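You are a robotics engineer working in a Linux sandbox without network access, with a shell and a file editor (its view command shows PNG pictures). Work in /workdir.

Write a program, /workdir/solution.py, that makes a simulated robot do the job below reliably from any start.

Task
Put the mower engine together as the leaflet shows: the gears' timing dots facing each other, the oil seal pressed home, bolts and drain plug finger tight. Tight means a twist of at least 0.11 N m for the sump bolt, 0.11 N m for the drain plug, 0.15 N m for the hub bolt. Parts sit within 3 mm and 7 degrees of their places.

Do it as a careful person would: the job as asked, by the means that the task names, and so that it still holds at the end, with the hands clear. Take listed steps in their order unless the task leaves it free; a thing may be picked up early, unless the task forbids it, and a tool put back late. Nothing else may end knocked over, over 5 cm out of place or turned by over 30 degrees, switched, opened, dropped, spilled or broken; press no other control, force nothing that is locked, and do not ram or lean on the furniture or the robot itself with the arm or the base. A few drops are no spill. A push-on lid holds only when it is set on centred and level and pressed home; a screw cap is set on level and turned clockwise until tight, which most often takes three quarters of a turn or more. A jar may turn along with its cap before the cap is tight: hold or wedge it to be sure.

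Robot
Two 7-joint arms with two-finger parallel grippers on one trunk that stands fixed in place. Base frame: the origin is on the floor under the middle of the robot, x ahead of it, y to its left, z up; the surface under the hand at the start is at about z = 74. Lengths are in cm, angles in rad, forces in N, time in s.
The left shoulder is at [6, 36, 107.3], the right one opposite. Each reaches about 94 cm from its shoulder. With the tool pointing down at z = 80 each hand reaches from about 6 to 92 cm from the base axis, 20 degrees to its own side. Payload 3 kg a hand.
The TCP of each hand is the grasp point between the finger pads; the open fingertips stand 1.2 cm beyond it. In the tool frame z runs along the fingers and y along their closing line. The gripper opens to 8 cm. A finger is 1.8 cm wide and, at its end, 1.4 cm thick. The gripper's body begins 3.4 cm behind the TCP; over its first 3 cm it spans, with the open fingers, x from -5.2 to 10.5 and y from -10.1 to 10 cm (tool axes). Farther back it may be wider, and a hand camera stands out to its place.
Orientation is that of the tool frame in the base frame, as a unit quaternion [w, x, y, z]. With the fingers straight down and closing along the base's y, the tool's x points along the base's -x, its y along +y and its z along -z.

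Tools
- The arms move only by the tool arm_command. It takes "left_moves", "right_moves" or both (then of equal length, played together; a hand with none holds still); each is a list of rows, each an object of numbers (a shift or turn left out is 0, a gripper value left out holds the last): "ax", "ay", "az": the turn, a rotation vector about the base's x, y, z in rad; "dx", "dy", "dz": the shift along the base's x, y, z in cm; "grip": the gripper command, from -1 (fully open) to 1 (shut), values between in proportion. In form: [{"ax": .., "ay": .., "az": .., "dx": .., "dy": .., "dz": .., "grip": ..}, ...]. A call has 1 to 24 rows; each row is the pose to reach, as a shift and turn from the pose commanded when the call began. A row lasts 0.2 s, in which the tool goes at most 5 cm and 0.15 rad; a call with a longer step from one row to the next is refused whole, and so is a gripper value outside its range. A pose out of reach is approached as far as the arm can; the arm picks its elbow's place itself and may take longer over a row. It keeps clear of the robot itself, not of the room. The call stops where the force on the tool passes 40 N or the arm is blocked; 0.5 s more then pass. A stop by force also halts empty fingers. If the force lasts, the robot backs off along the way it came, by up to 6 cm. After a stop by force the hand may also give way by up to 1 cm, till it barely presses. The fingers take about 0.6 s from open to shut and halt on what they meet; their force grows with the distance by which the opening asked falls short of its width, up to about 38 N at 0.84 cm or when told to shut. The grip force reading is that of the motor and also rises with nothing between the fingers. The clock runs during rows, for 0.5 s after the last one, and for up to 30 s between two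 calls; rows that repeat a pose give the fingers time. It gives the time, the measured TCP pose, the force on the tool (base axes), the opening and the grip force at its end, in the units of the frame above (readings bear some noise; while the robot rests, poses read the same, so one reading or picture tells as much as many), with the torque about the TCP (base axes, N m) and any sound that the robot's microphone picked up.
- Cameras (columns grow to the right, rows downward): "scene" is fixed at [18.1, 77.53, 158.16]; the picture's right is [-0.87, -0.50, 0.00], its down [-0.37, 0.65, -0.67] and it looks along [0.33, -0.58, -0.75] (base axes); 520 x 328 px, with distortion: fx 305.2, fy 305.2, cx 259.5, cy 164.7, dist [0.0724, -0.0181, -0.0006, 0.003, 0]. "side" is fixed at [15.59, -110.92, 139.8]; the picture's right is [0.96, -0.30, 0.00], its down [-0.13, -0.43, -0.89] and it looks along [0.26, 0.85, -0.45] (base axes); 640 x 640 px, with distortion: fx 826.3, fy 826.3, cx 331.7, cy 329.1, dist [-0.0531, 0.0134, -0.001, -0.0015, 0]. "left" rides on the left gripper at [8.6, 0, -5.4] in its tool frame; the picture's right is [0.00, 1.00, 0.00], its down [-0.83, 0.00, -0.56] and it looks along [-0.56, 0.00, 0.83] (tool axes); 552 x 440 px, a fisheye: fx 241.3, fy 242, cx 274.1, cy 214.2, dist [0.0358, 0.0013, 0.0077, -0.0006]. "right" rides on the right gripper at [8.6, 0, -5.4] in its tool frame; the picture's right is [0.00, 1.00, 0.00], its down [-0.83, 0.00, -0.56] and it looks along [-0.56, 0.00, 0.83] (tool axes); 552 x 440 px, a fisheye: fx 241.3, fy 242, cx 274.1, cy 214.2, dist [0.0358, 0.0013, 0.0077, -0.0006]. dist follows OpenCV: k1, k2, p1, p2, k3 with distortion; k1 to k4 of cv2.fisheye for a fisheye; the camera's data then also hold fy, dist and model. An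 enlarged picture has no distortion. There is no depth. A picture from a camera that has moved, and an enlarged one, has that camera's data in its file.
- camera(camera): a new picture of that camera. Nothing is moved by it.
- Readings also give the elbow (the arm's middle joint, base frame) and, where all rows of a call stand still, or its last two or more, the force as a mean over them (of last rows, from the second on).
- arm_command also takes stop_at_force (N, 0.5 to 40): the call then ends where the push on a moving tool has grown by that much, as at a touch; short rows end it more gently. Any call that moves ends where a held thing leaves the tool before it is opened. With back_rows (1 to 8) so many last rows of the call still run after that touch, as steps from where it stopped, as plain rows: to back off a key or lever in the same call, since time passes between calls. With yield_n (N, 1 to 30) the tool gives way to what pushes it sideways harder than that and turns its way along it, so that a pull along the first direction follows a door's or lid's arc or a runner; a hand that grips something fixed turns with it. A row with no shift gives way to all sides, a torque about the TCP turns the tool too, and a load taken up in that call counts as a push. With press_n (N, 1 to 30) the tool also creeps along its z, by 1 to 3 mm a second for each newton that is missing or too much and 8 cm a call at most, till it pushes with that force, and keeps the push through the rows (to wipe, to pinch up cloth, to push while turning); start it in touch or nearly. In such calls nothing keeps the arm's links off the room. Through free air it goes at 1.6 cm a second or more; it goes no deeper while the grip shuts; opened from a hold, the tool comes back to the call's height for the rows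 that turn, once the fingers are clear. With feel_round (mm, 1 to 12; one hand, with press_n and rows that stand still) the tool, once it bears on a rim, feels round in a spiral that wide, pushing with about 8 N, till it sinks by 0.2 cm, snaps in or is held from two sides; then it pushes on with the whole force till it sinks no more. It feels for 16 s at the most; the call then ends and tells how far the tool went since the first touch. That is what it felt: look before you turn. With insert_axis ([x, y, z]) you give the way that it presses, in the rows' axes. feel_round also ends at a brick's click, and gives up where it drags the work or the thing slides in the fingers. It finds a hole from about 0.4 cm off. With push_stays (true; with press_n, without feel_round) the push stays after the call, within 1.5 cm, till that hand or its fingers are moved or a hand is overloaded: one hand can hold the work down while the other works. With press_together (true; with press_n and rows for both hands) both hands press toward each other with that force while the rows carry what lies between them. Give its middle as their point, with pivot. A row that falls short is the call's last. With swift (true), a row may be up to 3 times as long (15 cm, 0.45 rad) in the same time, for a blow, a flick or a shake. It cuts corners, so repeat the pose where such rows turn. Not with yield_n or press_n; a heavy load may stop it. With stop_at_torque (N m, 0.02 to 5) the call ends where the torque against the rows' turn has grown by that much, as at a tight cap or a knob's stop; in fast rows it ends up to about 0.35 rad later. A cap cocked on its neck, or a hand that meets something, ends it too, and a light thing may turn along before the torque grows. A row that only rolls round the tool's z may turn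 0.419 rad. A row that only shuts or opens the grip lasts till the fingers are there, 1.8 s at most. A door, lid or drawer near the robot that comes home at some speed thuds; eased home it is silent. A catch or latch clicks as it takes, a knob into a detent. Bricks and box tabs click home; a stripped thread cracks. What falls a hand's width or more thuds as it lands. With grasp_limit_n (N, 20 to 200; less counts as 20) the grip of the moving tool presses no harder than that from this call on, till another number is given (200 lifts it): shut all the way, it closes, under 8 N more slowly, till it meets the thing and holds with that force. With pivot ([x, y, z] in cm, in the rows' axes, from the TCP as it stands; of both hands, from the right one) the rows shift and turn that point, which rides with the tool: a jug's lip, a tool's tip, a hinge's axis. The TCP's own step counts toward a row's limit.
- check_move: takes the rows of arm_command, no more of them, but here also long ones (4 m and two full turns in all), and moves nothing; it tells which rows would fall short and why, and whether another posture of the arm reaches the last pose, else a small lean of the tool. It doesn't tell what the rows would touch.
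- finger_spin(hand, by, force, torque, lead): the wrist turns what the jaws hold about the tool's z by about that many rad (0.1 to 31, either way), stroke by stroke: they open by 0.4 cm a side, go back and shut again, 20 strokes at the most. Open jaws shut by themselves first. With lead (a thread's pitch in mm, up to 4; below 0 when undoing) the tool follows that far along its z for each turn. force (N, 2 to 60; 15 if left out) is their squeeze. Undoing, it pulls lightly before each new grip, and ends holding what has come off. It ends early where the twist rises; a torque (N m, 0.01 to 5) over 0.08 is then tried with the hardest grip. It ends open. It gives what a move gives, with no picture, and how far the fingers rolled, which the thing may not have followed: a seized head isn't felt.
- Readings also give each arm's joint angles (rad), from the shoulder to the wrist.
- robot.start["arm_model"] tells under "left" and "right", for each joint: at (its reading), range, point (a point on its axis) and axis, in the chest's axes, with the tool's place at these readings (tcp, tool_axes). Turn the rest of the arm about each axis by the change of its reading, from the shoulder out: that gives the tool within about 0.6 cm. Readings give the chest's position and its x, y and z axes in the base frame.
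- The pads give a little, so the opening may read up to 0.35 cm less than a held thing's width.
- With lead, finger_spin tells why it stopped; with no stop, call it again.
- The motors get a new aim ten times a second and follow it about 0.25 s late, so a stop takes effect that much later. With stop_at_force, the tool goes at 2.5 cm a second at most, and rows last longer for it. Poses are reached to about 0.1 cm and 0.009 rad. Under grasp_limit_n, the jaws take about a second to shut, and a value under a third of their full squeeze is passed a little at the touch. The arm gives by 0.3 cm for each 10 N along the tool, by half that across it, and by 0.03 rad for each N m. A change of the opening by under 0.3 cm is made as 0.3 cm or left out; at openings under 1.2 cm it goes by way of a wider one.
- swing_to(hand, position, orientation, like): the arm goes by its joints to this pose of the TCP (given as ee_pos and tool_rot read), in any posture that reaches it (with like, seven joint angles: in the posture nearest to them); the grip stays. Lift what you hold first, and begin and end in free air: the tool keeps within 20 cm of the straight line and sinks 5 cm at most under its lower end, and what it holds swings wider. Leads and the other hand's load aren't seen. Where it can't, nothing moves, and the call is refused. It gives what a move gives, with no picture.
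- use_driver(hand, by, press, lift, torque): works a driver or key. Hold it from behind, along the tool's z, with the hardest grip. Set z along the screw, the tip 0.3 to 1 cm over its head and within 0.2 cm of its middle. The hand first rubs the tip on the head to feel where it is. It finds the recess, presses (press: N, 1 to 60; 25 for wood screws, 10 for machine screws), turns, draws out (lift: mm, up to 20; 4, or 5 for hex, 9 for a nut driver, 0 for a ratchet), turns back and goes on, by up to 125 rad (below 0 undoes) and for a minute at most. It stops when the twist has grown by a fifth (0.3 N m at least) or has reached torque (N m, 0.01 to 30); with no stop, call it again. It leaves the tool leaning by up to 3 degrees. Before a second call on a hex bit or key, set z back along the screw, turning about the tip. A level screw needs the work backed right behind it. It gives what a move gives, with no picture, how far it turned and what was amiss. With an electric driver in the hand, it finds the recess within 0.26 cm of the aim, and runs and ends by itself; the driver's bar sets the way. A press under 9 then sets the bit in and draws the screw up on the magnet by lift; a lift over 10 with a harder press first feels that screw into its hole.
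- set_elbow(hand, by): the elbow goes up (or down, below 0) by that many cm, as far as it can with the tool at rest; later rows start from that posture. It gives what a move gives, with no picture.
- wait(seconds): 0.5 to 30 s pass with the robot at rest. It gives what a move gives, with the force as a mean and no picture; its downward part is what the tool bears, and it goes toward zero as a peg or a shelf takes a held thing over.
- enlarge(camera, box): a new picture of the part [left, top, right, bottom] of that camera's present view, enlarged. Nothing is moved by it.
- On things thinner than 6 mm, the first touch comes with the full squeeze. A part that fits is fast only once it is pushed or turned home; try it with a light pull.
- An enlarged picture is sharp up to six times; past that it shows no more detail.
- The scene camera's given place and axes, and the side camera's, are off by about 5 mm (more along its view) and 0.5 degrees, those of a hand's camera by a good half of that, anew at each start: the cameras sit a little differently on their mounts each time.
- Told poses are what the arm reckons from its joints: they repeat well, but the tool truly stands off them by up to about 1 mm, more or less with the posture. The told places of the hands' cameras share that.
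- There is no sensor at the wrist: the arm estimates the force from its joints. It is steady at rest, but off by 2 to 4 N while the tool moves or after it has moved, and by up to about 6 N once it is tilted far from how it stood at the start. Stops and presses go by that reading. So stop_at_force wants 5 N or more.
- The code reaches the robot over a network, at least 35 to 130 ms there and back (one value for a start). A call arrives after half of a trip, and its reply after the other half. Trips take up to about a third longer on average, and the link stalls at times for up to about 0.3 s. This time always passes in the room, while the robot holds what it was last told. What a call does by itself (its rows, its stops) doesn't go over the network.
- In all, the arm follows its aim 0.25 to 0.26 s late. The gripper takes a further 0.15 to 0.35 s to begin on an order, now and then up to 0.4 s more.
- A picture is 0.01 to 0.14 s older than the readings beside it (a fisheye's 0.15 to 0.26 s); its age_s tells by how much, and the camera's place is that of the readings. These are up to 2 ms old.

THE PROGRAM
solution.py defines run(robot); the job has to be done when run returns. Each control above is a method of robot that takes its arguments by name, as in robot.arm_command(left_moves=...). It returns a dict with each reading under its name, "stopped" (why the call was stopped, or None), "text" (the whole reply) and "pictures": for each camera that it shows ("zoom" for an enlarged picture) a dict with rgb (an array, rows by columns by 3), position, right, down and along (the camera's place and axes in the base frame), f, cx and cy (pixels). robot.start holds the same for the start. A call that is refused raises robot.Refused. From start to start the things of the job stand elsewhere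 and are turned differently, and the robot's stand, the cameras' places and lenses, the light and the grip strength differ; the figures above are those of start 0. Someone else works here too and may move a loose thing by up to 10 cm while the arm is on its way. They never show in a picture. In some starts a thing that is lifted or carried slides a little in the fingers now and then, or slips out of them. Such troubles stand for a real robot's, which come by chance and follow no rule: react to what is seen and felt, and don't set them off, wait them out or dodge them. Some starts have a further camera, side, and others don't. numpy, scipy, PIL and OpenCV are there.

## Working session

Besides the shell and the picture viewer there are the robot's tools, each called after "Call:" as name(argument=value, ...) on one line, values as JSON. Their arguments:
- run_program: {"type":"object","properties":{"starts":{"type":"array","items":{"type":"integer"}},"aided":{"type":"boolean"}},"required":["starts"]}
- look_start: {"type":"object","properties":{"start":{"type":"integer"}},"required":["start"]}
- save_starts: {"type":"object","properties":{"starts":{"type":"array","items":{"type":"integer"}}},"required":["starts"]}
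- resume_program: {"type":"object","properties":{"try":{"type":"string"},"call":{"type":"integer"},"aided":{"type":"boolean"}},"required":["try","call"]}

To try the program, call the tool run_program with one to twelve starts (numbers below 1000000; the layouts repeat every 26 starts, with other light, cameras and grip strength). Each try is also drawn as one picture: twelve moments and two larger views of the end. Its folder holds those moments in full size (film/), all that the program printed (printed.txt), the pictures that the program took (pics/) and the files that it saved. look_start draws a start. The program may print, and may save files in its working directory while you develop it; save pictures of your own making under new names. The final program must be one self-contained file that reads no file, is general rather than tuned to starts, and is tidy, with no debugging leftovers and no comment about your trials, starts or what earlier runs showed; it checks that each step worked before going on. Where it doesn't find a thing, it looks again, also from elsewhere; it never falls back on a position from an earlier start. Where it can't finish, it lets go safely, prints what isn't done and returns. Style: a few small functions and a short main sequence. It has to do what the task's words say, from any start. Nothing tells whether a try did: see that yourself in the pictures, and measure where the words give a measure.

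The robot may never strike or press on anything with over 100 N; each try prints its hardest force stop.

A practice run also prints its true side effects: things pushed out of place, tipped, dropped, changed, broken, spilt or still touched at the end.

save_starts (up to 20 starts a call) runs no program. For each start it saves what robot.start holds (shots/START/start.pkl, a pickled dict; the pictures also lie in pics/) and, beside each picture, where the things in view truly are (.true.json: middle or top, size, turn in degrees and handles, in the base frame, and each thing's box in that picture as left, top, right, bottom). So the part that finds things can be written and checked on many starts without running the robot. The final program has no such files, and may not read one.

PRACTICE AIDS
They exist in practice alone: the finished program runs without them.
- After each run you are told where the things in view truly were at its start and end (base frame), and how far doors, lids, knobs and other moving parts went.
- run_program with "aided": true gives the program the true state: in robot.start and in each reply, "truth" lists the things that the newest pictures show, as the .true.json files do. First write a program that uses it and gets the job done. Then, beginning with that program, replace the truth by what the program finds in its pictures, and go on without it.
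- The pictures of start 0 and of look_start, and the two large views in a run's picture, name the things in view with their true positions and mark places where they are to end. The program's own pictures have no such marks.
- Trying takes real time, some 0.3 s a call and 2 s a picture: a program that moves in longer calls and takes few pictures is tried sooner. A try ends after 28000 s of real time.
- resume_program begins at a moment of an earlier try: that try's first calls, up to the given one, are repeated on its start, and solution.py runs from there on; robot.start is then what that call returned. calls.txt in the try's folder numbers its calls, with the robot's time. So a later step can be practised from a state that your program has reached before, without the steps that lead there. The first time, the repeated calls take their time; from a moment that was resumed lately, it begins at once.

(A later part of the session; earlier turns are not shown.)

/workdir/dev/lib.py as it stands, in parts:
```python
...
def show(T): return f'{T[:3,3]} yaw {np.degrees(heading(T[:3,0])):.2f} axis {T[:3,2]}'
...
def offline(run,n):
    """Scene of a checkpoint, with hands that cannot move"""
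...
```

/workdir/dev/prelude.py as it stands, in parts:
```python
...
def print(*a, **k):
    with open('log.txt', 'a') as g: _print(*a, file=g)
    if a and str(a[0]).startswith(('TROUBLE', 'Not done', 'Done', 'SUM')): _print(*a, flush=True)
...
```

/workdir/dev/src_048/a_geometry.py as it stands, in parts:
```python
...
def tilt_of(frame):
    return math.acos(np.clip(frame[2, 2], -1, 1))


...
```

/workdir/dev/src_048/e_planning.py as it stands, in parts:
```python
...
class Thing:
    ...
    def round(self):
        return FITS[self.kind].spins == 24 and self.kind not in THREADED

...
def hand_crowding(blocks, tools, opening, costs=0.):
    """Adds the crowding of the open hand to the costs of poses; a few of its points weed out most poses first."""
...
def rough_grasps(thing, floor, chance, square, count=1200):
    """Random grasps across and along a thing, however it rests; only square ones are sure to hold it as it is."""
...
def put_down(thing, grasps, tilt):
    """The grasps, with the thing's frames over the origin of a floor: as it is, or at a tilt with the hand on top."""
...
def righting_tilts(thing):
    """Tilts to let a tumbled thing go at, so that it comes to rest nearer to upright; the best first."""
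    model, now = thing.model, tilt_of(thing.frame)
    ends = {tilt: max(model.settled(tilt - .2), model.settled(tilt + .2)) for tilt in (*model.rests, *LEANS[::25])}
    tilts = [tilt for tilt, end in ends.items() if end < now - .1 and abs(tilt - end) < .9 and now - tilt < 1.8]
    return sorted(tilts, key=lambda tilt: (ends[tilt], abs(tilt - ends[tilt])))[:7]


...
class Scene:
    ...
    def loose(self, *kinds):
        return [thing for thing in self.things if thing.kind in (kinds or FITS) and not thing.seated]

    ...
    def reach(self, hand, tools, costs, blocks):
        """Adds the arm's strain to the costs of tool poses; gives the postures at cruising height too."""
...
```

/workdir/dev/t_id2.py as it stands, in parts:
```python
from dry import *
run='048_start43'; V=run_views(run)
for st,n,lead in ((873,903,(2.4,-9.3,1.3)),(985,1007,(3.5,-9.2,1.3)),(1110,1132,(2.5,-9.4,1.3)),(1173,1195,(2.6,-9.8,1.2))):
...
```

```bash
cd /workdir && cat src/i_steps.py src/z_main.py
```

```text
# ---------------------------------------------------------------------------------------- steps

Thread = collections.namedtuple('Thread', 'home pitch tight')
THREADS = {'sump bolt': Thread(6.99, .125, .11), 'drain plug': Thread(10.385, .15, .11), 'hub bolt': Thread(16.5, .15, .15)}
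ATTEMPTS = 7
PROBES = [(0, 0), (0, 0), (1, 0), (-1, 0), (0, 1), (0, -1), (2, 0), (-2, 0)]  # steps along and across the finger pads


def approach(scene, thing, plan):
    """Bring the open hand just above its grasp, looking on the way; returns whether the plan still holds."""
    hand, before, views, scene.trail = plan.hand, Thing(thing.kind, thing.frame), [], thing.middle
    fly(scene, hand, thing.frame @ plan.grasp, plan.fetch_joints)
    hand.grip(8)
    if not scene.just_seen:
        check_bench(scene, hand.look(ring(thing.place, 18)))
    for height, span in ((11, 1.2), (3.5, .3)):
        tool = thing.frame @ plan.grasp
        lower(scene, hand, raised(tool, max(height, headroom(scene, hand, tool, .4))))
        views.append(hand.look(thing.corners(span + .4)))
        if shows(scene, thing, views[-1]) is None:
            continue
        if locate(scene, thing, views, span) < .4 or (shows(scene, thing, views[-1]) or 0) < .3:
            raise Trouble(f'the {thing.kind} is not where it was')
        if thing.kind in DOTS:
            read_dot(scene, thing, views)
        crowd = hand_crowding(scene.blocks(thing), (thing.frame @ plan.grasp)[None], plan.opening)[0]
        if norm(rotation_between(before.frame, thing.frame)) > .3 or norm(thing.middle - before.middle) > 1.5:
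            return False
        if crowd == np.inf and norm(thing.corners(0) - before.corners(0), axis=1).max() > .15:
            return False
    return True


def reach_down(scene, thing, plan):
    scene.just_seen = False
    plan.hand.grip(plan.opening)
    if plan.hand.creep(thing.frame @ plan.grasp, stride=.5) > .25:
        raise Trouble(f'the fingers did not get down to the {thing.kind}')


def pick(scene, thing, plan):
    """Grip a thing from just above."""
    hand = plan.hand
    reach_down(scene, thing, plan)
    hand.grip(0, grasp_limit_n=20 if thing.kind in SOFT else 200)
    if hand.opening < .15 or plan.width and not plan.width - .45 < hand.opening < plan.width + .35:
        hand.grip(plan.opening)
        raise Trouble(f'the fingers missed the {thing.kind}')
    scene.things.remove(thing)
    hand.load, hand.grasp, hand.origin = thing, inv(thing.frame) @ hand.tool, (thing.frame, hand.reading('joint angles'))


def let_go(scene, hand, frame, opening):
    """Open the fingers and lift them clear of the thing, which should come to rest at frame."""
    hand.load.frame, scene.trail = frame, frame[:3, 3]
    scene.things.append(hand.load)
    hand.load = None
    hand.grip(opening)
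    hand.move(raised(hand.tool, 2.5), stride=.5)


def set_down(scene, hand, frame, joints):
    ferry(scene, hand, raised(frame, 2), joints)
    with contextlib.suppress(Trouble):
        lower(scene, hand, raised(frame @ hand.grasp, 2))
        if tilt_of(frame) < .1:
            regard(scene, hand)
    with contextlib.suppress(Trouble):
        hand.creep(raised(frame @ hand.grasp, .08), stride=.3)
    let_go(scene, hand, frame, hand.opening + 1.5)


def shift(scene, thing, plan):
    """Take a thing up, set it down elsewhere and see how it has come to rest."""
    turning = abs(tilt_of(plan.seat) - tilt_of(thing.frame)) > .2
    pick(scene, thing, plan)
    set_down(scene, plan.hand, plan.seat, plan.seat_joints)
    plan.hand.move(raised(plan.hand.tool, 7), grip=8)
    views = [plan.hand.look(thing.corners(3))]
    locate(scene, thing, views, 2, math.pi if thing.lying else .3)
    if (locate(scene, thing, views, .4) < .5 or turning) and not examine(scene, thing):
        raise Trouble(f'the {thing.kind} is not where it was put')


def nudge(scene, thing, plan):
    """Push a thing along with a fingertip, or drag it under one, and see where it has got to."""
    hand, way = plan.hand, (plan.seat - thing.frame)[:3, 3]
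    reach_down(scene, thing, plan)
    if way[2] < -.1:
        hand.press(4, 4)
        hand.press(4, 10, way * (1, 1, 0))
    else:
        hand.creep(shifted(hand.tool, way), stride=.4)
    hand.move(shifted(hand.tool, -.3 * unit(way) + .3 * Z))
    thing.frame = shifted(thing.frame, 2.5 * unit(way * (1, 1, 0)))
    if not examine(scene, thing):
        raise Trouble(f'the {thing.kind} is not where it was pushed')


def ways_out(scene, things):
    """Plans that make one of the things easier to get at, the most direct first; some are None."""
    def hinders(other, thing):
        scene.things.remove(other)
        freed = scene.holds(thing)
        scene.things.append(other)
        return freed and not scene.holds(thing)

    for thing in things:
        for tilt in [None] if thing.upright or thing.lying else [*righting_tilts(thing), None]:
            yield thing, scene.plan_shift(thing, tilt), shift
    pairs = sorted(((other, thing) for thing in things for other in scene.loose() if other is not thing),
                   key=lambda pair: norm(pair[0].middle - pair[1].middle) - pair[0].model.radius)
    for other, thing in pairs[:4]:
        if norm(other.middle - thing.middle) - other.model.radius < 11 and hinders(other, thing):
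            yield other, scene.plan_shift(other), shift
    for thing in things:
        yield thing, scene.plan_nudge(thing), nudge


def make_way(scene, things):
    for thing, plan, action in ways_out(scene, things):
        if plan:
            return approach(scene, thing, plan) and action(scene, thing, plan)
    raise Trouble(f'no hand gets at the {things[0].kind}')


def fetch(scene, kind):
    """Take the handiest part of a kind; returns the plan for it."""
    for _ in range(10):
        things, seats = scene.loose(kind), scene.seats(kind)
        if not things:
            raise Trouble(f'the {kind} is not in sight')
        options = [(plan, thing) for thing in things for seat in seats if (plan := scene.plan(thing, seat))]
        if options:
            plan, thing = min(options, key=lambda option: option[0].cost)
            if approach(scene, thing, plan):
                pick(scene, thing, plan)
                return plan
        else:
            make_way(scene, things)
    raise Trouble(f'the {kind} does not keep still')


def insert(scene, plan):
    """Carry the held thing over its seat, line it up and lower it in."""
    hand, thing, fit = plan.hand, plan.hand.load, FITS[plan.hand.load.kind]
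    depth = max(0, scene.level + fit.mouth - plan.seat[2, 3])
    ferry(scene, hand, raised(plan.seat, depth + .8), plan.seat_joints)
    goal, wide = plan.seat @ hand.grasp, thing.model.radius > 5
    for along, across in PROBES:
        lower(scene, hand, raised(goal, depth + .8))
        regard(scene, hand)
        spin = rotation_between(plan.seat, thing.frame)[2] * (fit.spins in (6, 24)) + .012 * along * wide
        side, mouth = hand.tool[:3, 1], (*plan.seat[:2, 3], scene.level + min(fit.mouth, 11))
        probe = (not wide) * ((.12 + .02 * norm(hand.grasp[:3, 3])) * along * np.cross(side, Z) + .12 * across * side)
        goal = shifted(turned(plan.seat, spin * Z, plan.seat[:3, 3]), sight_case(scene, hand, mouth)[0] + probe) @ hand.grasp
        hand.move(raised(goal, depth + .4), 16, .5)
        left = hand.creep(goal, 10, .25)
        if thing.kind == 'dowel' and left > .15:
            hand.press(25)
            hand.press(2, 5)
            left = hand.tool[2, 3] - goal[2, 3]
        if left < max(.15, min(.5, depth - .5)) and norm((hand.tool - goal)[:2, 3]) < .25:
            return
    raise Trouble(f'the {thing.kind} does not go in')


def gauge(scene, hand, thing, most=1.5):
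    """Look how a thing sits on the engine, up to most above its frame; returns its frame and the share that fits."""
    offset, views = sight_case(scene, hand, thing.middle + thing.model.height / 4 * Z)
    views = [view.reddened() if thing.kind in SOFT else view for view in views[int(thing.model.radius < 3):]]
    screens, expected, lean = scene.screens(thing), shifted(thing.frame, offset), .03 * (thing.model.radius > 5)
    frames = [turned(frame, vector, expected[:3, 3]) for frame in thing.rolls(expected)
              for vector in np.unique(lean * grid(range(-3, 4), range(-3, 4), [0]), axis=0)]
    shifts = grid(*[(-.08, 0, .08)] * 2, np.arange(-.8 if thing.kind in THREADED else -.2, most, .1))
    frame = likeliest(thing.model, views, frames, shifts, .1, screens, .01)
    frame, share = refine(thing.model, views, frame, (.05, .05, .2, lean, lean, .1 * (not thing.round)), .15, screens)
    return raised(pose(thing.place, frame[:3, :3]), frame[2, 3] - expected[2, 3]), share


def excess(scene, hand, thing, most=1.5, allowed=math.inf):
    """How far above its frame any part of a thing sits, which is noted; bad news is checked from another side."""
    def above(frame):
        return carry(frame - thing.frame, thing.model.skin(.8))[:, 2].max()

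    (frame, share), least = gauge(scene, hand, thing, most), .6 if thing.kind == 'gasket' else .35
    if share < least or above(frame) > allowed:
        frame, share = max((frame, share - .1), gauge(scene, peek(scene, thing), thing, most), key=lambda fit: fit[1])
    if share < least:
        raise Trouble(f'the {thing.kind} is not seen in its place')
    height, thing.frame = above(frame), frame
    return height


def push(scene, thing, opening):
    """Press on a thing from above with the fingertips; a seal harder and harder, till it snaps in."""
    hand, tool, joints, _ = scene.plan_upright(thing.place + (thing.model.height + 1.2) * Z, opening + .3)
    fly(scene, hand, tool, joints)
    lower(scene, hand, raised(tool, 3.5), opening + 2)
    tool, snaps = shifted(tool, sight_case(scene, hand, thing.place)[0]), hand.snaps
    hand.grip(opening)
    hand.creep(raised(tool, -1.6), 10, .25)
    hand.press(15)
    for extra in (0, .25, .5)[:1 + 2 * (thing.kind == 'seal')]:
        if hand.snaps == snaps:
            hand.press(30)
            hand.send(np.outer([.25, .5, .75, 1, 1, 1], [0, 0, -extra, 0, 0, 0]))
    hand.press(2, 5)
    hand.move(raised(hand.tool, 5), stride=.7)
    hand.grip(6)
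    return hand, hand.snaps > snaps


def inspect(scene, hand, thing, most):
    """See that a thing sits in the seat that its frame gives, and the right way round."""
    kind, seat = thing.kind, thing.frame
    allowed = .6 if kind in FASTENERS else .8 if kind == 'gasket' else .25
    above = excess(scene, hand, thing, most, .8 if kind == 'dowel' else allowed)
    if kind == 'dowel' and above > .05:
        above += excess(scene, push(scene, thing, 0)[0], thing, allowed=allowed - above)
    if above > allowed:
        raise Trouble(f'the {kind} sits {above:.1f} cm too high')
    if kind in DOTS:
        over_dot = carry(seat, 3 * np.array(DOTS[kind].place))
        seen = (read_dot(scene, thing, [hand.look(thing.corners(.5))])
                or read_dot(scene, thing, [vantage(scene, scene.hands, over_dot, thing.corners(1), (0, 15), 27)]))
        if not seen or abs(rotation_between(seat, thing.frame)[2]) > .09:
            raise Trouble(f'the dot on the {kind} does not face the other gear')
    thing.frame, thing.seated = thing.frame if kind in THREADED else seat, True


def install(scene, kind):
    """Put one part of a kind in its place, unless it is there already."""
    for thing, seat in itertools.product(scene.loose(kind), scene.seats(kind)):
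        if thing.upright and norm((thing.place - seat[:3, 3]) * (2, 2, 1)) < .8:
            found, thing.frame = thing.frame, seat
            with contextlib.suppress(Trouble):
                return inspect(scene, peek(scene, thing), thing, 1.5)
            thing.frame = found
    plan = fetch(scene, kind)
    thing, seat = plan.hand.load, min(scene.seats(kind), key=lambda seat: norm((seat - plan.seat)[:3, 3]))
    insert(scene, plan)
    let_go(scene, plan.hand, seat, FITS[kind].width + FITS[kind].play)
    inspect(scene, plan.hand, thing, plan.seat[2, 3] - seat[2, 3] + 1.5)


def press_seal(scene, seal):
    if not push(scene, seal, 2.65)[1]:
        raise Trouble('the seal does not snap in')


def reseat_dowel(scene, dowel):
    """Push a dowel down again if it has come up through the cover."""
    frame, share = gauge(scene, peek(scene, dowel), dowel)
    if share < .35 or frame[2, 3] - dowel.place[2] > .12:
        push(scene, dowel, 0)


def tighten(scene, bolt):
    """Run a bolt in by its head, stroke by stroke, till it is down and has withstood a firm twist more than once."""
    fit, thread = FITS[bolt.kind], THREADS[bolt.kind]
    home, opening = scene.level + thread.home, fit.width + 1
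    hand, tool, joints, sweep = scene.plan_upright(np.r_[bolt.place[:2], home + fit.tips], opening + .1, (120, 100, 60, 40))
    tool = raised(tool, bolt.place[2] - home)
    fly(scene, hand, tool, joints)
    lower(scene, hand, raised(tool, 2.5), opening + .2)
    tool = shifted(tool, sight_case(scene, hand, bolt.place + 3 * Z)[0])
    hand.creep(tool, stride=.5)
    grasp, sink, firm = inv(pose(bolt.place)) @ tool, thread.pitch * round(sweep / rad(60)) / 6, 0
    for stroke in range(1, int((bolt.place[2] - home + .5) * 1.6 / sink)):
        guard = {'stop_at_torque': .2} if bolt.place[2] < home + .2 else {}
        angle = hand.stroke(pose(bolt.place) @ grasp, opening, sweep, **guard)
        if hand.opening < fit.width - .5:
            scene.things.remove(bolt)
            raise Trouble(f'the {bolt.kind} is not in its hole')
        held = angle < sweep - .05 and any(hand.twist(opening, back) > thread.tight + .04 for back in (min(angle, .3), 0, 0))
        firm += held
        bolt.frame = raised(bolt.frame, max(home - bolt.place[2], -sink * angle / sweep))
        if held and firm > 1 or stroke % 8 == 0:
            hand.grip(opening + .2)
            hand.move(raised(hand.tool, 2), stride=.7)
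            frame, share = gauge(scene, hand, bolt, .8)
            bolt.frame = raised(frame, max(0, home - frame[2, 3])) if share > .35 else bolt.frame
            if held and firm > 1 and bolt.place[2] < home + .1 * min(firm, 4):
                return
            hand.creep(raised(hand.tool, (pose(bolt.place) @ grasp)[2, 3] - hand.tool[2, 3]), stride=.5)
    raise Trouble(f'the {bolt.kind} does not get tight')


def withdraw(scene):
    """Put back whatever is held, and lift the hands clear."""
    for hand in scene.hands:
        if hand.load and hand.origin and hand.opening > .15:
            with contextlib.suppress(Trouble):
                set_down(scene, hand, *hand.origin)
        if hand.load and hand.origin and hand.opening > .15:
            hand.creep(raised(hand.tool, scene.level + 1.5 - hand.tool[2, 3]))
        if hand.load:
            let_go(scene, hand, hand.tool @ inv(hand.grasp), hand.opening + 1)
        elif hand.reading('grasp_force') > 8:
            hand.grip(hand.opening + 1.2)
        rise(scene, hand)


def persist(step, scene, *arguments):
    """Do a step; after trouble, look over the bench afresh and try again."""
    for scene.setbacks in range(ATTEMPTS):
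        try:
            if scene.setbacks:
                withdraw(scene)
            if scene.setbacks and scene.bare is not None:
                take_stock(scene)
            return step(scene, *arguments)
        except Trouble as trouble:
            print(f'Trouble: {trouble}.')
            reason = trouble
    raise reason


# ----------------------------------------------------------------------------------------- main

def set_up(scene):
    """Find the engine, correct the cameras by it and find the parts."""
    scene.place_engine(find_case(scene))
    bench, views = calibrate(scene)
    scene.place_engine(bench)
    take_stock(scene, views)


def advance(scene, kind):
    """Do the next thing that the parts of a kind need."""
    if scene.seats(kind):
        install(scene, kind)
    else:
        thing = scene.unfastened(kind)[0]
        (tighten if kind in THREADED else press_seal)(scene, thing)
        thing.fast = True


def assemble(scene, kind):
    scene.task = kind
    while scene.seats(kind) or scene.unfastened(kind):
        persist(advance, scene, kind)
    for dowel in [thing for thing in scene.things if thing.kind == 'dowel' and kind == 'sump bolt']:
        with contextlib.suppress(Trouble):
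            reseat_dowel(scene, dowel)


def run(robot):
    readings = dict(robot.start)
    scene, to_do = Scene([Hand(robot, name, readings) for name in ('left', 'right')]), list(FITS)
    try:
        persist(set_up, scene)
        while to_do:
            assemble(scene, to_do[0])
            to_do.pop(0)
        print('Done: the engine is together.')
    except Trouble as trouble:
        print(f'Not done: {", ".join(to_do)} ({trouble}).')
    with contextlib.suppress(Trouble):
        withdraw(scene)
```

```bash
cd /workdir && cat src/b_models.py && sed -n 120,274p src/a_geometry.py
```

```text
# --------------------------------------------------------------------------------------- models
# The bench frame has its origin on the bench top under the crankshaft; the cylinder points along x.

BOLT_HOLES = [(-8.03, -4.90), (4.50, 8.965), (4.29, -4.81), (-6.30, 7.866)]
DOWEL_HOLES = [(-1.924, -6.307), (-.872, 11.05)]
CAM, GOVERNOR, STRAINER, DRAIN = (0, 5.4), (-5.01, 4.04), (-5.39, -2.40), (-2.98, 5.79)
ENGINE_MIDDLE = (-1, 2, 8)


def wall(grown=0.):
    return [(*at, radius + grown) for at, radius in
            (((0, 0), 5.79), (CAM, 5.08), (GOVERNOR, 3.18), (STRAINER, 2.98))]


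def ears(holes, radius, high, bore):
    return [disc(radius, 0, high, bore, at, seen='top') for at in holes]


PLATE = box(-10.18, 8.37, -8.38, 12.77, 0, .6, seen='')
CRANK = [disc(1.25, 7, 13.9, seen='side'), disc(1.1, 13.9, 18., seen='side'), disc(.96, 18., 18.15, .61, seen='top')]
CASE = Model([Prism(wall(), 0, 8, .78, seen='top'), *ears(BOLT_HOLES, .985, 8, .435), *ears(DOWEL_HOLES, .985, 8, .53),
              *CRANK, PLATE, disc(4, 0, 6.25, seen=''), disc(1.5, 0, 7, seen=''),
              disc(1.44, 0, 7.22, 1.17, STRAINER, seen='top'), disc(.8, 0, 7, at=GOVERNOR, seen=''),
              disc(.35, 7, 10, at=GOVERNOR, seen='side'),
              box(5.6, 8.5, -3, 3, 0, 7, seen=''), box(8.3, 12.15, -3.9, 3.9, 0, 7.6, seen=''),
              *(disc(.55, 0, 1.1, at=(x, y), seen='') for x in (-9.48, 7.67) for y in (-7.68, 12.07))], .25)
RACKS = Model([box(-7.7, -4.2, -39.2, -19.4, 0, 4.75), box(-15.2, -11.7, -35.4, -27.3, 0, 1.35),
               box(-1.15, 2.2, -16.15, -12.45, 0, 3.), box(7, 10.6, 29.4, 33, 0, 2.1),
               box(4.8, 5.9, -36.8, -16.8, 0, 1.2), box(11.1, 12.2, -36.8, -16.8, 0, 1.2),
               box(5.9, 11.1, -27.6, -26, 0, .4), disc(1.7, 0, 1.4, at=(-13.5, -21.3)),
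               disc(1.2, 0, 2.2, at=(-13.5, -21.3))], .4)


def flange_bolt(tip, radius, length, flange, head, top):
    return Model([disc(tip, 0, .24, seen='bottom'), disc(radius, .24, length, seen='side bottom'),
                  disc(flange, length, length + .18, seen='top bottom'),
                  hexagon(head, length + .18, top, seen='top')], .08)


MODELS = {
    'crank gear': Model([Gear(18, rad(10), [(1.577, .164), (1.8, .134), (1.98, .06)], 0, 1.2),
                         disc(1.554, 1.2, 2.19, 1.267, seen='top side')]),
    'camshaft': Model([disc(.55, 0, .15, seen=''), disc(.7, .15, 1.6, seen='bottom'), disc(1.3, 1.6, 4.7, seen=''),
                       Gear(36, rad(5), [(3.33, .174), (3.6, .132), (3.767, .048)], 4.7, 5.8),
                       disc(.72, 5.8, 7.85, seen='top side'), disc(.525, 7.85, 8, seen='top')], .1),
    'strainer': Model([disc(.92, 0, .08, seen=''), disc(1, .08, 2.92), disc(.92, 2.92, 3, seen='top')], .1),
    'governor gear': Model([Gear(16, 0, [(1.377, .152), (1.6, .119), (1.773, .057)], 0, 1.17),
                            disc(.796, 1.17, 2.05, .374)], .1),
    'washer': Model([disc(1.9, 0, .3, 1.28)]),
    'spool': Model([disc(1, 0, .23), disc(.65, .23, 1.31), disc(.55, 1.31, 1.41, seen='top')], .1),
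    'dowel': Model([disc(.35, 0, .15, seen=''), disc(.5, .15, 2.25), disc(.35, 2.25, 2.4, seen='top')], .08),
    'gasket': Model([Prism(wall(.04), 0, .12, .87, seen='top'), *ears(BOLT_HOLES, 1.02, .12, .43),
                     *ears(DOWEL_HOLES, 1.02, .12, .5)], .25),
    'cover': Model([Prism(wall(-.4), 0, 2.96, seen='top'), Prism(wall(), 0, 1.06, seen=''),
                    *ears(BOLT_HOLES, .985, 2.96, .453), *ears(DOWEL_HOLES, .985, 1.06, .537),
                    disc(2.18, 2.96, 5.28, 1.77, seen='top side'), disc(1.9, 2.96, 4.65, 1.27, seen='top'),
                    disc(1.08, 2.96, 3.46, .65, DRAIN, seen='top')], .2),
    'sump bolt': flange_bolt(.26, .385, 4.2, .84, 1.25, 5.19),
    'drain plug': Model([disc(.6, 0, 1.2, seen='side bottom'), disc(1.14, 1.2, 1.37, seen='top bottom'),
                         hexagon(1.68, 1.37, 2.15, seen='top')], .1),
    'seal': Model([disc(1.69, 0, .76, 1.275)]),
    'pulley': Model([disc(2.4, 0, .15, 1.125, seen='bottom'), disc(1.6, .15, 1.65, 1.125, seen=''),
                     disc(2.4, 1.65, 1.8, 1.125, seen='top')]),
    'hub': Model([disc(1.6, 0, 2.45, 1.125, seen='bottom side'), disc(2.6, 2.45, 3.12, .53),
                  disc(2.52, 3.12, 3.2, .62, seen='top')]),
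    'hub bolt': flange_bolt(.33, .47, 2.38, 1.1, 1.62, 3.38),
}

HAND_BODY = [box(-2.1, 2.1, -10.1, 10.1, -5, -3.4), box(-2.6, 2.6, -10.1, 10.1, -7, -5),
             box(-3.15, 3.15, -10.1, 10.1, -10.5, -7), box(-5.25, -2, -1.7, 1.7, -8.2, -4.4)]
HAND_REAR = [box(8.3, 10.9, -1.3, 1.3, -6, -4.8), box(7.5, 10.9, -1.3, 1.3, -8.4, -6), box(3, 7.5, -.8, .8, -9.8, -7.),
             disc(4.4, -16, -10.5), box(-3, 3, -8.5, -2, -14.5, -10.7)]
BODY_SKIN = Model(HAND_BODY + HAND_REAR).skin(.9)


def fingers(opening):
    steps = ((0, 1.4, -.6, 1.2), (.3, 2.1, -1.5, -.6), (.8, 2.7, -3.4, -1.5))
    return [box(-.9, .9, side * (opening / 2 + inner), side * (opening / 2 + outer), low, high)
            for side in (-1, 1) for inner, outer, low, high in steps]

    def gap(self, points):
        """Level distance from the material."""
        side = self.beside(points)
        return np.maximum(side, -side - self.wall) if self.wall else side

    def distance(self, points):
        return corner_distance(self.gap(points), np.maximum(points[..., 2] - self.high, self.low - points[..., 2]))

    def hides(self, points, eye, skin=.025):
        ray = eye - points
        room, rate = self.planes[3] - skin - points @ self.planes[:3], ray @ self.planes[:3] + 1e-12
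        enter = np.where(rate < 0, room / rate, 0).max(1, initial=0)
        leave = np.where(rate > 0, room / rate, 1).min(1, initial=1)
        hidden = enter < leave
        if self.wall:
            ends = points + np.stack([enter, leave])[..., None] * ray
            hidden &= self.beside(ends).max(0) > skin - self.wall
        return hidden

    def outlines(self, spacing):
        """Points along the outer and the inner outline, with normals that point into the air."""
        for inset, sign in ((0, 1), (self.wall, -1))[:2 if self.wall else 1]:
            corners = hull(self.circles - [0, 0, inset], 96)
            corners = np.r_[corners, corners[:1]]
            length = np.r_[0, np.cumsum(norm(np.diff(corners, axis=0), axis=1))]
            count = max(16, int(length[-1] / spacing))
            at = (np.arange(count) + .5) * length[-1] / count
            point, ahead, behind = (np.c_[np.interp(at + d, length, corners[:, 0]),
                                          np.interp(at + d, length, corners[:, 1]), 0 * at] for d in (0, .02, -.02))
            yield point, sign * np.cross(unit(ahead - behind), Z)


class Gear(Prism):
    """A toothed disc; flank lists (radius, half width) from a tooth's root to its tip."""

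    def __init__(self, count, first, flank, low, high):
        super().__init__([(0, 0, flank[-1][0] - .1)], low, high, seen='top')
        self.count, self.first, self.flank, self.radius = count, first, np.array(flank), flank[-1][0]

    def outlines(self, spacing):
        side = np.c_[self.flank, 0 * self.flank[:, 0]]
        side = np.r_[side * [1, -1, 1], side[::-1]]
        point, normal = (side[1:] + side[:-1]) / 2, np.cross(unit(side[1:] - side[:-1]), Z)
        turns = turn((self.first + np.arange(self.count) * 2 * math.pi / self.count)[:, None] * Z)
        yield (point @ turns.mT).reshape(-1, 3), (normal @ turns.mT).reshape(-1, 3)


def disc(radius, low, high, bore=0, at=(0, 0), **options):
    return Prism([(*at, radius)], low, high, radius - bore if bore else None, **options)


def box(x0, x1, y0, y1, low, high, **options):
    return Prism([(x, y, 0) for x in (x0, x1) for y in (y0, y1)], low, high, **options)


def hexagon(width, low, high, at=(0, 0), **options):
    corners = [(at[0] + width / 3 ** .5 * math.sin(a), at[1] + width / 3 ** .5 * math.cos(a), 0)
               for a in np.arange(6) * math.pi / 3]
    return Prism(corners, low, high, **options)


class Model:
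    """A union of prisms, with the edges that a camera can see on it."""

    def __init__(self, prisms, spacing=.15):
        self.prisms, self.spacing = prisms, spacing
        self.height = max(prism.high for prism in prisms)
        self.radius = max(norm(prism.middle) + prism.radius for prism in prisms)
        self.balls = np.array([(*prism.middle, (prism.low + prism.high) / 2,
                                math.hypot(prism.radius, (prism.high - prism.low) / 2)) for prism in prisms])

    def distance(self, points):
        return np.min([prism.distance(points) for prism in self.prisms], 0)

    def bare(self, points, owner):
        return np.all([(prism is owner) | (prism.distance(points) > 0) for prism in self.prisms], 0)

    def hides(self, points, eye):
        hidden = np.zeros(len(points), bool)
        if len(points):
            start = points.mean(0)
            ray, off = eye - start, self.balls[:, :3] - start
            gaps = norm(off - np.outer(np.clip(off @ ray / (ray @ ray), 0, 1), ray), axis=1) - self.balls[:, 3]
            for k in np.flatnonzero(gaps < norm(points - start, axis=1).max()):
                hidden |= self.prisms[k].hides(points, eye)
        return hidden

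    @functools.cache
    def creases(self, all_round):
        found = [np.zeros((0, 6))]
        for prism in self.prisms:
            for point, normal in prism.outlines(self.spacing):
                for name, z, inward in (('top', prism.high, -Z), ('bottom', prism.low, Z)):
                    if prism.shows(name, all_round):
                        edge = point + z * Z
                        bare = self.bare(edge + .03 * (normal + inward), prism)
                        found.append(np.c_[edge, np.cross(Z, normal)][bare])
        return np.concatenate(found)

    def edges(self, eye):
        """Rows of (point, tangent) that are visible from eye; more kinds of edge show from the side and from below."""
        all_round = bool(self.radius < 5 and eye[2] - self.height / 2 < .35 * norm(eye))
        found = [self.creases(all_round)]
        for prism in self.prisms:
            x, y, radius = prism.circles[0]
            away = math.hypot(eye[0] - x, eye[1] - y)
            if prism.shows('side', all_round) and len(prism.circles) == 1 and away > 1.5 * radius:
                heights = np.arange(prism.low + self.spacing / 2, prism.high, self.spacing)
                for sign in (-1, 1):
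                    angle = heading((eye[0] - x, eye[1] - y)) + sign * math.acos(radius / away)
                    normal = np.array([math.cos(angle), math.sin(angle), 0])
                    edge = np.array([x, y, 0]) + radius * normal + heights[:, None] * Z
                    found.append(np.c_[edge, np.tile(Z, (len(edge), 1))][self.bare(edge + .03 * normal, prism)])
        found = np.concatenate(found)
        return found[~self.hides(found[:, :3], eye)]

    def balance(self):
        """For a round thing that touches a floor at each of the LEANS: how high its origin and its weight are."""
        profile = np.array([(z, prism.radius) for prism in self.prisms for z in (prism.low, prism.high)])
        spine = np.arange(.02, self.height, .04)
        weight = np.max([prism.radius ** 2 * (prism.low < spine) * (spine < prism.high) for prism in self.prisms], 0)
        heights = (np.outer(np.sin(LEANS), profile[:, 1]) - np.outer(np.cos(LEANS), profile[:, 0])).max(1)
        return heights, heights + np.cos(LEANS) * np.average(spine, weights=weight)

    def tipped(self, tilt):
        """The pose in which a round thing touches a floor, with its axis tilted towards x."""
        return pose(np.interp(tilt, LEANS, self.balance[0]) * Z, turn(tilt * Y))

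    def settled(self, tilt):
        """The tilt at which a round thing comes to rest when it is let go at this one."""
        k = abs(LEANS - tilt).argmin()
        while k != (lower := max(0, k - 1) + self.balance[1][max(0, k - 1):k + 2].argmin()):
            k = lower
        return LEANS[k]

    def rests(self):
        """The tilts at which the thing can rest on a floor."""
        return [0.] if self.radius > 5 else sorted({self.settled(tilt) for tilt in LEANS[::20]})

    @functools.cache
    def skin(self, spacing):
        """Points spread over the outer surface."""
        found = []
        for prism in self.prisms:
            rim = next(prism.outlines(spacing))[0]
            rim = np.r_[rim, np.c_[prism.circles[:, :2], 0 * prism.circles[:, 2]]]
            heights = np.linspace(prism.low, prism.high, 2 + int((prism.high - prism.low) / spacing))
            found += [rim + z * Z for z in heights]
            axis = np.arange(-prism.radius, prism.radius, spacing)
            lid = np.array([(*(prism.middle + (x, y)), 0) for x in axis for y in axis])
            found += [lid[prism.beside(lid) < 0] + z * Z for z in (prism.low, prism.high)]
        return np.concatenate(found)
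```

```bash
cd /workdir && cat > dev/t_dw.py <<'EOF'
from dry import *
run='048_start43'; scene=offline(run,619); t=scene.loose('dowel')[0]; print(show(t.frame),np.degrees(righting_tilts(t)),np.degrees(t.model.rests), np.degrees(tilt_of(t.frame)), scene.floor(t.foot), t.middle)
floor=scene.floor(t.foot)
for g in rough_grasps(t,floor,scene.chance,True):
    p=put_down(t,g,0.)
    tools=t.frame@g.tools
    lean=np.degrees(np.arccos(-tools[:,2,2]))
    ok=np.isfinite(p.cost)
    print('opening',g.opening,len(g.tools),'putdown ok',ok.sum(),'lean',np.percentile(lean,[0,25,50,75,100]).round(), 'ok leans',np.sort(lean[ok]).round()[::5])
    blocks=scene.blocks(t)
    crowd=hand_crowding(blocks,tools,g.opening,p.cost)
    print('  free',np.isfinite(crowd).sum())
    for h in scene.hands:
        c,j=scene.reach(h,tools,crowd,blocks); print('   ',h.name,np.isfinite(c).sum(),c.min())
    for k in np.flatnonzero(ok)[:8]:
        print('    tool z',tools[k,:3,2].round(2),'x',tools[k,:3,0].round(2),'crowd',crowd[k].round(1))
EOF
dev/r t_dw.py; dev/lg 048_start43 560 760 'dowel|Trouble|plan' 200 | head -60
```

```text
 fit_0569_185_dowel share 0.94 at [ 8.682 21.063 0.523] yaw -49.4 axis [-0.639 0.769 -0.01 ] moved [-0.049 -0.025 0.023] turned [-0.449 -0.372 0.068]
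 fit_0569_186_dowel share 0.93 at [ 8.683 21.063 0.502] yaw 39.7 axis [-0.639 0.769 0. ] moved [-0.049 -0.024 0.002] turned [-0. 0. 0.076]
 fit_0569_187_dowel share 0.94 at [ 8.682 21.063 0.524] yaw -49.3 axis [-0.639 0.769 -0.01 ] moved [-0. 0. 0.021] turned [-0.439 -0.364 -0.006]
 fit_0569_188_dowel share 0.93 at [ 8.683 21.064 0.502] yaw 39.7 axis [-0.639 0.769 0. ] moved [-0. 0. 0.002] turned [ 0. 0. -0.001]
Trouble: the dowel does not keep still.
STOCK ['leaflet@[26.0,4.5,13.0]','gasket@[9.7,-29.0,1.3]','cover@[-5.3,24.9,2.7]','hub@[18.4,8.6,1.8]','pulley@[17.3,40.6,0.6]','seal@[17.8,-2.7,0.6]','drain plug@[-6.0,-37.4,4.6]','sump bolt@[-17.2,-
>> install 619 t1308 dowel
>> approach 619 t1308 dowel@[7.9,21.9,0.5]/90 left cost 2.8 wNone o1.75 to [10.7,19.0,0.5]/90
 fit_0624_221_dowel share 0.90 at [ 8.659 21.096 0.554] yaw -48.4 axis [-0.638 0.77 -0.01 ] moved [-0.049 -0.071 0.055] turned [-0.438 -0.388 -1.902]
 fit_0624_222_dowel share 0.89 at [ 8.666 21.086 0.504] yaw 39.7 axis [-0.638 0.77 0. ] moved [-0.042 -0.082 0.004] turned [ 0. -0. -1.901]
 fit_0627_223_dowel share 0.90 at [ 8.668 21.08 0.506] yaw -48.6 axis [-0.641 0.768 -0.006] moved [ 0.002 -0.005 0.001] turned [-0.264 -0.219 0.192]
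 fit_0627_224_dowel share 0.90 at [ 8.665 21.084 0.5 ] yaw 39.8 axis [-0.641 0.768 0. ] moved [-0.001 -0.002 0. ] turned [-0. 0. 0.191]
>> shift 627 t1329 dowel@[7.9,22.0,0.5]/90 left cost 2.8 wNone o1.75 to [10.7,19.0,0.5]/90
>> pick 627 t1329 dowel@[7.9,22.0,0.5]/90 left cost 2.8 wNone o1.75 to [10.7,19.0,0.5]/90
 fit_0638_225_dowel share 0.91 at [10.595 19.016 0.555] yaw -54.2 axis [-0.547 0.837 -0.007] moved [-0.077 -0.026 0.055] turned [-0.335 -0.242 -2.694]
 fit_0638_226_dowel share 0.90 at [10.605 19.003 0.505] yaw 33.1 axis [-0.547 0.837 0. ] moved [-0.067 -0.039 0.005] turned [ 0. -0. -2.679]
 fit_0638_227_dowel share 0.91 at [10.594 19.016 0.556] yaw -55.6 axis [-0.546 0.838 -0.008] moved [-0.01 0.013 0.051] turned [-0.367 -0.24 -0.048]
 fit_0638_228_dowel share 0.90 at [10.604 19.003 0.505] yaw 33.1 axis [-0.546 0.838 0. ] moved [-0.001 -0. 0.005] turned [ 0. 0. -0.029]
>> approach 638 t1349 dowel@[9.9,20.0,0.5]/90 left cost 9.9 wNone o1.75 to [10.0,20.0,0.4]/0
 fit_0644_229_dowel share 0.93 at [10.572 19.068 0.556] yaw -48.6 axis [-0.546 0.838 -0.001] moved [-0.032 0.065 0.051] turned [-0.056 -0.037 -0.049]
 fit_0644_230_dowel share 0.93 at [10.594 19.036 0.507] yaw 33.1 axis [-0.546 0.838 0. ] moved [-0.01 0.034 0.007] turned [ 0. 0. -0.036]
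 fit_0647_231_dowel share 0.95 at [10.606 19.021 0.489] yaw -54.5 axis [-0.545 0.838 -0.004] moved [ 0.012 -0.015 -0.018] turned [-0.189 -0.123 -0.022]
 fit_0647_232_dowel share 0.95 at [10.602 19.027 0.487] yaw 33.1 axis [-0.546 0.838 0. ] moved [ 0.008 -0.009 -0.013] turned [-0. -0. -0.019]
>> shift 647 t1362 dowel@[9.9,20.0,0.5]/90 left cost 9.9 wNone o1.75 to [10.0,20.0,0.4]/0
>> pick 647 t1362 dowel@[9.9,20.0,0.5]/90 left cost 9.9 wNone o1.75 to [10.0,20.0,0.4]/0
 fit_0658_233_dowel share 0.97 at [ 9.95 19.93 2.39] yaw -120.1 axis [0.002 0.004 1. ] moved [ 0.04 -0.069 0.025]
 fit_0658_234_dowel share 0.98 at [ 9.953 19.922 2.419] yaw -120.1 axis [0.001 0.011 1. ] moved [ 0.043 -0.077 0.054] turned [-0.404 -0.049 0.002]
 fit_0658_235_dowel share 0.98 at [ 9.953 19.922 2.419] yaw -120.1 axis [0.001 0.011 1. ] moved [ 0.043 -0.077 0.054] turned [-0.404 -0.049 0.002]
 fit_0663_236_dowel share 0.92 at [ 9.951 19.977 0.314] yaw -120.0 moved [-0.018 -0.038 -0.039]
 fit_0663_237_dowel share 0.92 at [ 9.95 19.975 0.277] yaw -120.0 moved [-0.002 -0.002 -0.036]
EXAMINE 671 dowel@[9.9,20.0,1.5] -> dowel@[9.9,19.9,1.2] score 0.71 halo 0.03 
>> approach 671 t1409 dowel@[9.9,19.9,1.2] left cost 2.3 w1 o1.9 to [-0.9,11.0,6.8]/0
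 fit_0677_239_dowel share 0.93 at [ 9.92 19.908 0.023] yaw -109.9 moved [0.009 0.039 0.031]
 fit_0680_240_dowel share 0.91 at [ 9.93 19.89 -0.035] yaw -109.9 moved [ 0.041 -0.018 -0.058]
>> pick 680 t1425 dowel@[9.9,19.9,1.2] left cost 2.3 w1 o1.9 to [-0.9,11.0,6.8]/0
 fit_0689_241_dowel share 0.91 at [-0.855 11.13 8.836] yaw -134.8 axis [0.002 0.003 1. ] moved [-0.012 0.125 0.061]
 fit_0689_242_dowel share 0.94 at [-0.86 11.122 8.825] yaw -134.8 axis [0.011 0.002 1. ] moved [-0.017 0.117 0.049] turned [ 0.11 0.507 -0.002]
 fit_0689_243_dowel share 0.94 at [-0.863 11.131 8.837] yaw -134.8 axis [0.01 0.004 1. ] moved [0.006 0.03 0.061] turned [-0.034 0.467 -0.002]
>> gauge 698 t1460 dowel@[-0.9,11.0,8.0] 1.50
 fit_0700_246_dowel share 0.85 at [-0.887 10.992 6.768] yaw 0.1 moved [ 0.008 -0.013 0.04 ]
GAUGE dowel 0.04 z 6.84 share 0.85
CHECKPOINT 700 {'after': ['dowel']}
python3.13: can't open file '/workdir/t_dw.py': [Errno 2] No such file or directory
```

```bash
cd /workdir && cat src/d_arms.py
```

```text
# ----------------------------------------------------------------------------------------- arms

DOWN = pose(axes=np.diag([-1., 1., -1.]))
CAMERA_PLACE = (8.6, 0, -5.4)
FOREARM = np.array([(0, 2, 6), (.06, -3.5, 5.6), (0, -8, 5.7), (.18, -8.5, 4.7), (.34, -8, 4.7), (.5, -4, 5.5), (.62, 0, 6)])


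class Trouble(Exception):
    """A step went wrong; the text says how."""


class Refusal(Trouble):
    """The robot did not take a call."""


class Arm:
    """The kinematics of one arm, for many postures at once."""

    def __init__(self, start, name):
        model, chest = start['arm_model'][name], pose(start['chest position'], np.array(start['chest axes']).T)
        self.zero, self.range = np.array(model['at']), np.array(model['range'])
        self.points, self.axes = carry(chest, model['point']), unit(np.array(model['axis']) @ chest[:3, :3].T)
        self.tool = chest @ pose(model['tcp'], np.array(model['tool_axes']).T)
        self.shoulder = self.points[0]
        self.other_shoulder = disc(23, 0, 200, at=self.shoulder[:2] * (1, -1))

    def forward(self, joints):
        frames = np.tile(np.eye(4), (len(joints), 1, 1))
        points, axes = np.zeros((2, len(joints), 7, 3))
        for k in range(7):
            axes[:, k] = frames[:, :3, :3] @ self.axes[k]
            points[:, k] = frames[:, :3, :3] @ self.points[k] + frames[:, :3, 3]
            frames[:, :3, 3] -= points[:, k]
            frames[:, :3] = turn(axes[:, k] * (joints[:, k] - self.zero[k])[:, None]) @ frames[:, :3]
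            frames[:, :3, 3] += points[:, k]
        return frames @ self.tool, points, axes

    def solve(self, goals, joints, rounds=30):
        """Postures for the goals from the given ones, and their strain (inf where none is found)."""
        low, high = (self.range + [.1, -.1]).T
        for step in range(rounds + 1):
            tools, points, axes = self.forward(joints)
            error = np.c_[(goals[:, :3, 3] - tools[:, :3, 3]) / 30,
                          Rotation.from_matrix(goals[:, :3, :3] @ tools[:, :3, :3].mT).as_rotvec()]
            pinch = np.maximum(0, low + .4 - joints) - np.maximum(0, joints - high + .4)
            if step == rounds:
                strain = 4 * (pinch ** 2).sum(1) + .3 * joints[:, 2] ** 2 + .1 * joints[:, 4] ** 2
                return joints, np.where((norm(error, axis=1) < .004) & (joints[:, 3] > .35), strain, np.inf)
            rates = np.concatenate([np.cross(axes, tools[:, None, :3, 3] - points) / 30, axes], 2).mT
            ease = (pinch - joints * [0, 0, .15, 0, .05, 0, 0]) * (step < rounds - 8)
            rest = error - (rates @ ease[..., None])[..., 0]
            change = ease + (rates.mT @ np.linalg.solve(rates @ rates.mT + 1e-3 * np.eye(6), rest[..., None]))[..., 0]
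            joints = np.clip(joints + change / np.maximum(1, 2.5 * abs(change).max(1, keepdims=True)), low, high)

    def postures(self, goals):
        """The easiest posture for each goal, and its strain."""
        seeds = np.tile([0, .3, 0, 1.7, 0, 1.2, 0], (3, len(goals), 1))
        seeds[..., 0] = np.arctan2(*(goals[:, 1::-1, 3] - self.shoulder[1::-1]).T) * self.axes[0, 2]
        seeds[..., 6] = np.array([-2.7, -.8, 1.1])[:, None]
        joints, strain = self.solve(np.tile(goals, (3, 1, 1)), seeds.reshape(-1, 7))
        best = strain.reshape(3, -1).argmin(0) * len(goals) + np.arange(len(goals))
        return joints[best], strain[best]

    def balls(self, joints):
        """Centres of the balls that fill the FOREARM: each lies a share of the way to the elbow, and outwards."""
        _, points, axes = self.forward(joints)
        elbow, wrist, across = points[:, 3], points[:, 4], axes[:, 5] * np.sign(self.shoulder[1])
        return np.stack([wrist + share * (elbow - wrist) + side * across for share, side, _ in FOREARM], 1)


class Hand:
    """One arm with its gripper and camera."""

    def __init__(self, robot, name, readings):
        self.robot, self.name, self.readings = robot, name, readings
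        self.arm, self.mount = Arm(robot.start, name), np.zeros(6)
        self.lens = {key: value for key, value in robot.start['pictures'][name].items() if key != 'rgb'}
        self.size = np.array(robot.start['pictures'][name]['rgb'].shape[1::-1])
        self.offset, told = np.zeros(3), View(self.lens, self.mount).told
        self.offset = told[:3, 3] - carry(self.tool, CAMERA_PLACE)
        self.camera, self.aim = inv(self.tool) @ told, self.tool
        self.load = self.grasp = self.origin = None
        self.snaps = 0

    def call(self, control, **arguments):
        try:
            reply = getattr(self.robot, control)(**arguments)
        except self.robot.Refused as refusal:
            raise Refusal(f'{control} was refused: {refusal}') from refusal
        self.readings.update(reply)
        self.snaps += 'snap' in reply['text'].partition('heard')[2]
        if self.load and 'left the tool' in str(reply.get('stopped')):
            self.aim, self.origin = self.tool, None
            raise Trouble(f'the {self.load.kind} slipped out')
        return reply

    def reading(self, name):
        return np.array(self.readings[f'{self.name}_{name}'])

    @property
    def tool(self):
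        """The tool's pose, as the camera's told place has it."""
        axes = Rotation.from_quat(np.roll(self.reading('tool_rot'), -1)).as_matrix()
        return pose(self.reading('ee_pos') + self.offset, axes)

    @property
    def opening(self):
        return float(self.reading('opening'))

    def way_to(self, goal):
        """The shift and turn from the commanded pose to a goal."""
        return np.r_[(goal - self.aim)[:3, 3], rotation_between(self.aim, goal)]

    def note_aim(self, aim, reply):
        """Keep track of the commanded pose; it is the measured one after a hard stop or where the arm fell short."""
        lost = 'measured one' in reply['text'] or 'out of reach' in reply['text'] or not close(aim, self.tool, 1, .1)
        self.aim = self.tool if lost else aim
        return not reply['stopped']

    def send(self, steps, grip=None, **options):
        """Play rows of shift and turn; returns whether nothing stopped them."""
        rows = [dict(zip(('dx', 'dy', 'dz', 'ax', 'ay', 'az'), map(float, step))) for step in steps]
        if grip is not None:
            for row, opening in zip(rows, np.broadcast_to(grip, len(rows))):
                row['grip'] = float(np.clip(1 - opening / 4, -1, 1))
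        reply, way = self.call('arm_command', **{self.name + '_moves': rows}, **options), steps[-1]
        if reply['stopped']:
            along = way * np.repeat((1, 400), 3)
            way = way * (self.way_to(self.tool) @ along) / (way @ along + 1e-9)
        aim = shifted(turned(self.aim, way[3:], self.aim[:3, 3]), way[:3])
        return self.note_aim(self.tool if 'press_n' in options else aim, reply)

    def grip(self, opening, **options):
        self.send(np.zeros((2, 6)), opening, **options)

    def move(self, goal, guard=None, stride=3., **options):
        """Go straight to a pose; a guard stops at that force. Returns whether nothing stopped it."""
        way = self.way_to(goal)
        count = math.ceil(max(norm(way[:3]) / stride, norm(way[3:]) / (.05 if guard else .12), 1))
        if guard:
            options['stop_at_force'] = guard
        for done in range(0, count, 22):
            shares = np.minimum(np.arange(1, min(22, count - done) + 3), min(22, count - done)) / count
            if not self.send(shares[:, None] * way, **options):
                return False
        return True

    def creep(self, goal, guard=10., stride=1.):
        """A guarded move that goes on as long as it gains ground. Returns the distance still to go."""
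        left = math.inf
        for _ in range(6):
            free = self.move(goal, guard, stride)
            before, left = left, norm(goal[:3, 3] - self.tool[:3, 3])
            if free or left < .05 or left > before - .08:
                break
        return left

    def press(self, force, rows=12, way=(0, 0, 0)):
        """Push straight down, on the spot or along a way, giving way to the sides; the push stays on afterwards."""
        steps = np.outer(np.arange(1, rows + 1) / rows, np.r_[way, 0, 0, 0])
        self.send(steps, press_n=force, yield_n=10 if steps.any() else 2, insert_axis=[0, 0, -1])

    def stroke(self, start, opening, angle, **options):
        """Let go, roll back to the start pose, grip and roll clockwise; returns the angle that it got round."""
        roll, rest = np.r_[0, 0, 0, self.aim[:3, 2]], self.way_to(start)
        back = rest @ roll
        rows = [0 * roll, *np.outer(np.linspace(0, back, math.ceil(abs(back) / .41) + 1)[1:], roll), rest, rest]
        if not self.send(rows, [opening] * (len(rows) - 1) + [0], grasp_limit_n=200):
            raise Trouble('the hand met something as it turned')
        rows = np.outer(np.linspace(0, angle, math.ceil(angle / .41) + 1)[1:], np.r_[0, 0, 0, self.aim[:3, 2]])
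        self.send(rows, **options)
        return rotation_between(start, self.aim) @ start[:3, 2]

    def twist(self, opening, back):
        """Roll back open, grip, roll a little clockwise, hold and let go; returns the torque that the thing withstood."""
        angles = np.r_[0, -back, -back, -back, .07 - back, [.14 - back] * 3]
        self.send(np.outer(angles, np.r_[0, 0, 0, self.aim[:3, 2]]), [opening] * 3 + [0] * 5)
        held = self.reading('ft_torque')
        self.grip(opening)
        return (self.reading('ft_torque') - held) @ self.aim[:3, 2]

    def swing(self, goal, joints):
        """Go to a pose by the joints; returns whether nothing stopped it, or None where the arm finds no way."""
        turn_to = np.roll(Rotation.from_matrix(goal[:3, :3]).as_quat(), 1)
        with contextlib.suppress(Refusal):
            return self.note_aim(goal, self.call('swing_to', hand=self.name, position=(goal[:3, 3] - self.offset).tolist(),
                                                 orientation=turn_to.tolist(), like=joints.tolist()))

    def glide(self, goal, joints):
        """A guarded move that ends in a swing if the arm can't go straight; returns whether it got there."""
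        return self.move(goal, 16) and (close(goal, self.tool, .6, .06) or self.swing(goal, joints))

    def view_from(self, tool):
        """What the camera would see from a pose of the tool; it has no picture."""
        camera = tool @ self.camera
        axes = dict(zip(('right', 'down', 'along', 'position'), camera[:3].T))
        return View({**self.lens, **axes}, self.mount, [(Model(HAND_BODY + fingers(self.opening)), tool)])

    def framed(self, pixels):
        """Which pixels lie in the part of the picture that the hand leaves free."""
        return (pixels > 10).all(-1) & (pixels < (self.size[0] - 10, self.lens['cy'] + 70)).all(-1)

    def look(self, points=None):
        """An enlarged picture that takes in the points, or else the whole picture."""
        aim = self.view_from(self.tool)
        if points is None:
            picture = self.call('camera', camera=self.name)['pictures'][self.name]
        else:
            pixels = np.clip(aim.pixels(points), 20, (self.size[0] - 20, self.lens['cy'] + 135))
            half = np.clip(np.ptp(pixels, axis=0).max() / 2, 46, 170)
            middle = np.clip((pixels.min(0) + pixels.max(0)) / 2, half, self.size - half)
            frame = np.r_[middle - half, middle + half].astype(int).tolist()
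            picture = self.call('enlarge', camera=self.name, box=frame)['pictures']['zoom']
        drift = picture['position'] - carry(self.tool, CAMERA_PLACE)
        self.offset, self.aim = self.offset + drift, shifted(self.aim, drift / 2)
        return View(picture, self.mount, self.view_from(self.tool).screens)
```

```bash
cd /workdir && cat dev/r; dev/r dev/t_dw.py
```

```text
#!/bin/sh
OMP_NUM_THREADS=1 OPENBLAS_NUM_THREADS=1 PYTHONUNBUFFERED=1 PYTHONPATH=$PYTHONPATH:/workdir/dev exec timeout ${T:-500} python3 "$@"
[71.598 13.705 74.507] yaw 35.82 axis [-0.585  0.811  0.   ] [0.] [  0.  90. 180.] 90.0 74.00853667173119 [70.895 14.678 74.507]
opening 1.75 838 putdown ok 180 lean [ 5. 41. 52. 59. 66.] ok leans [28. 35. 38. 41. 43. 44. 46. 48. 49. 50. 52. 53. 54. 55. 56. 57. 57. 58. 58. 58. 59. 59. 59. 60. 60. 60. 61. 62. 63. 63. 63. 64. 64. 64. 65. 65.]
  free 0
    left 0 inf
    right 0 inf
    tool z [ 0.5  -0.69 -0.52] x [-0.3   0.42 -0.86] crowd inf
    tool z [ 0.49 -0.69 -0.53] x [-0.31  0.43 -0.85] crowd inf
    tool z [ 0.49 -0.69 -0.53] x [ 0.31 -0.43  0.85] crowd inf
    tool z [ 0.48 -0.66 -0.57] x [-0.34  0.47 -0.82] crowd inf
    tool z [ 0.5  -0.69 -0.52] x [ 0.3  -0.42  0.85] crowd inf
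    tool z [ 0.52 -0.73 -0.44] x [ 0.26 -0.36  0.9 ] crowd inf
    tool z [ 0.5  -0.69 -0.52] x [-0.3   0.42 -0.86] crowd inf
    tool z [ 0.52 -0.72 -0.46] x [ 0.27 -0.37  0.89] crowd inf
```

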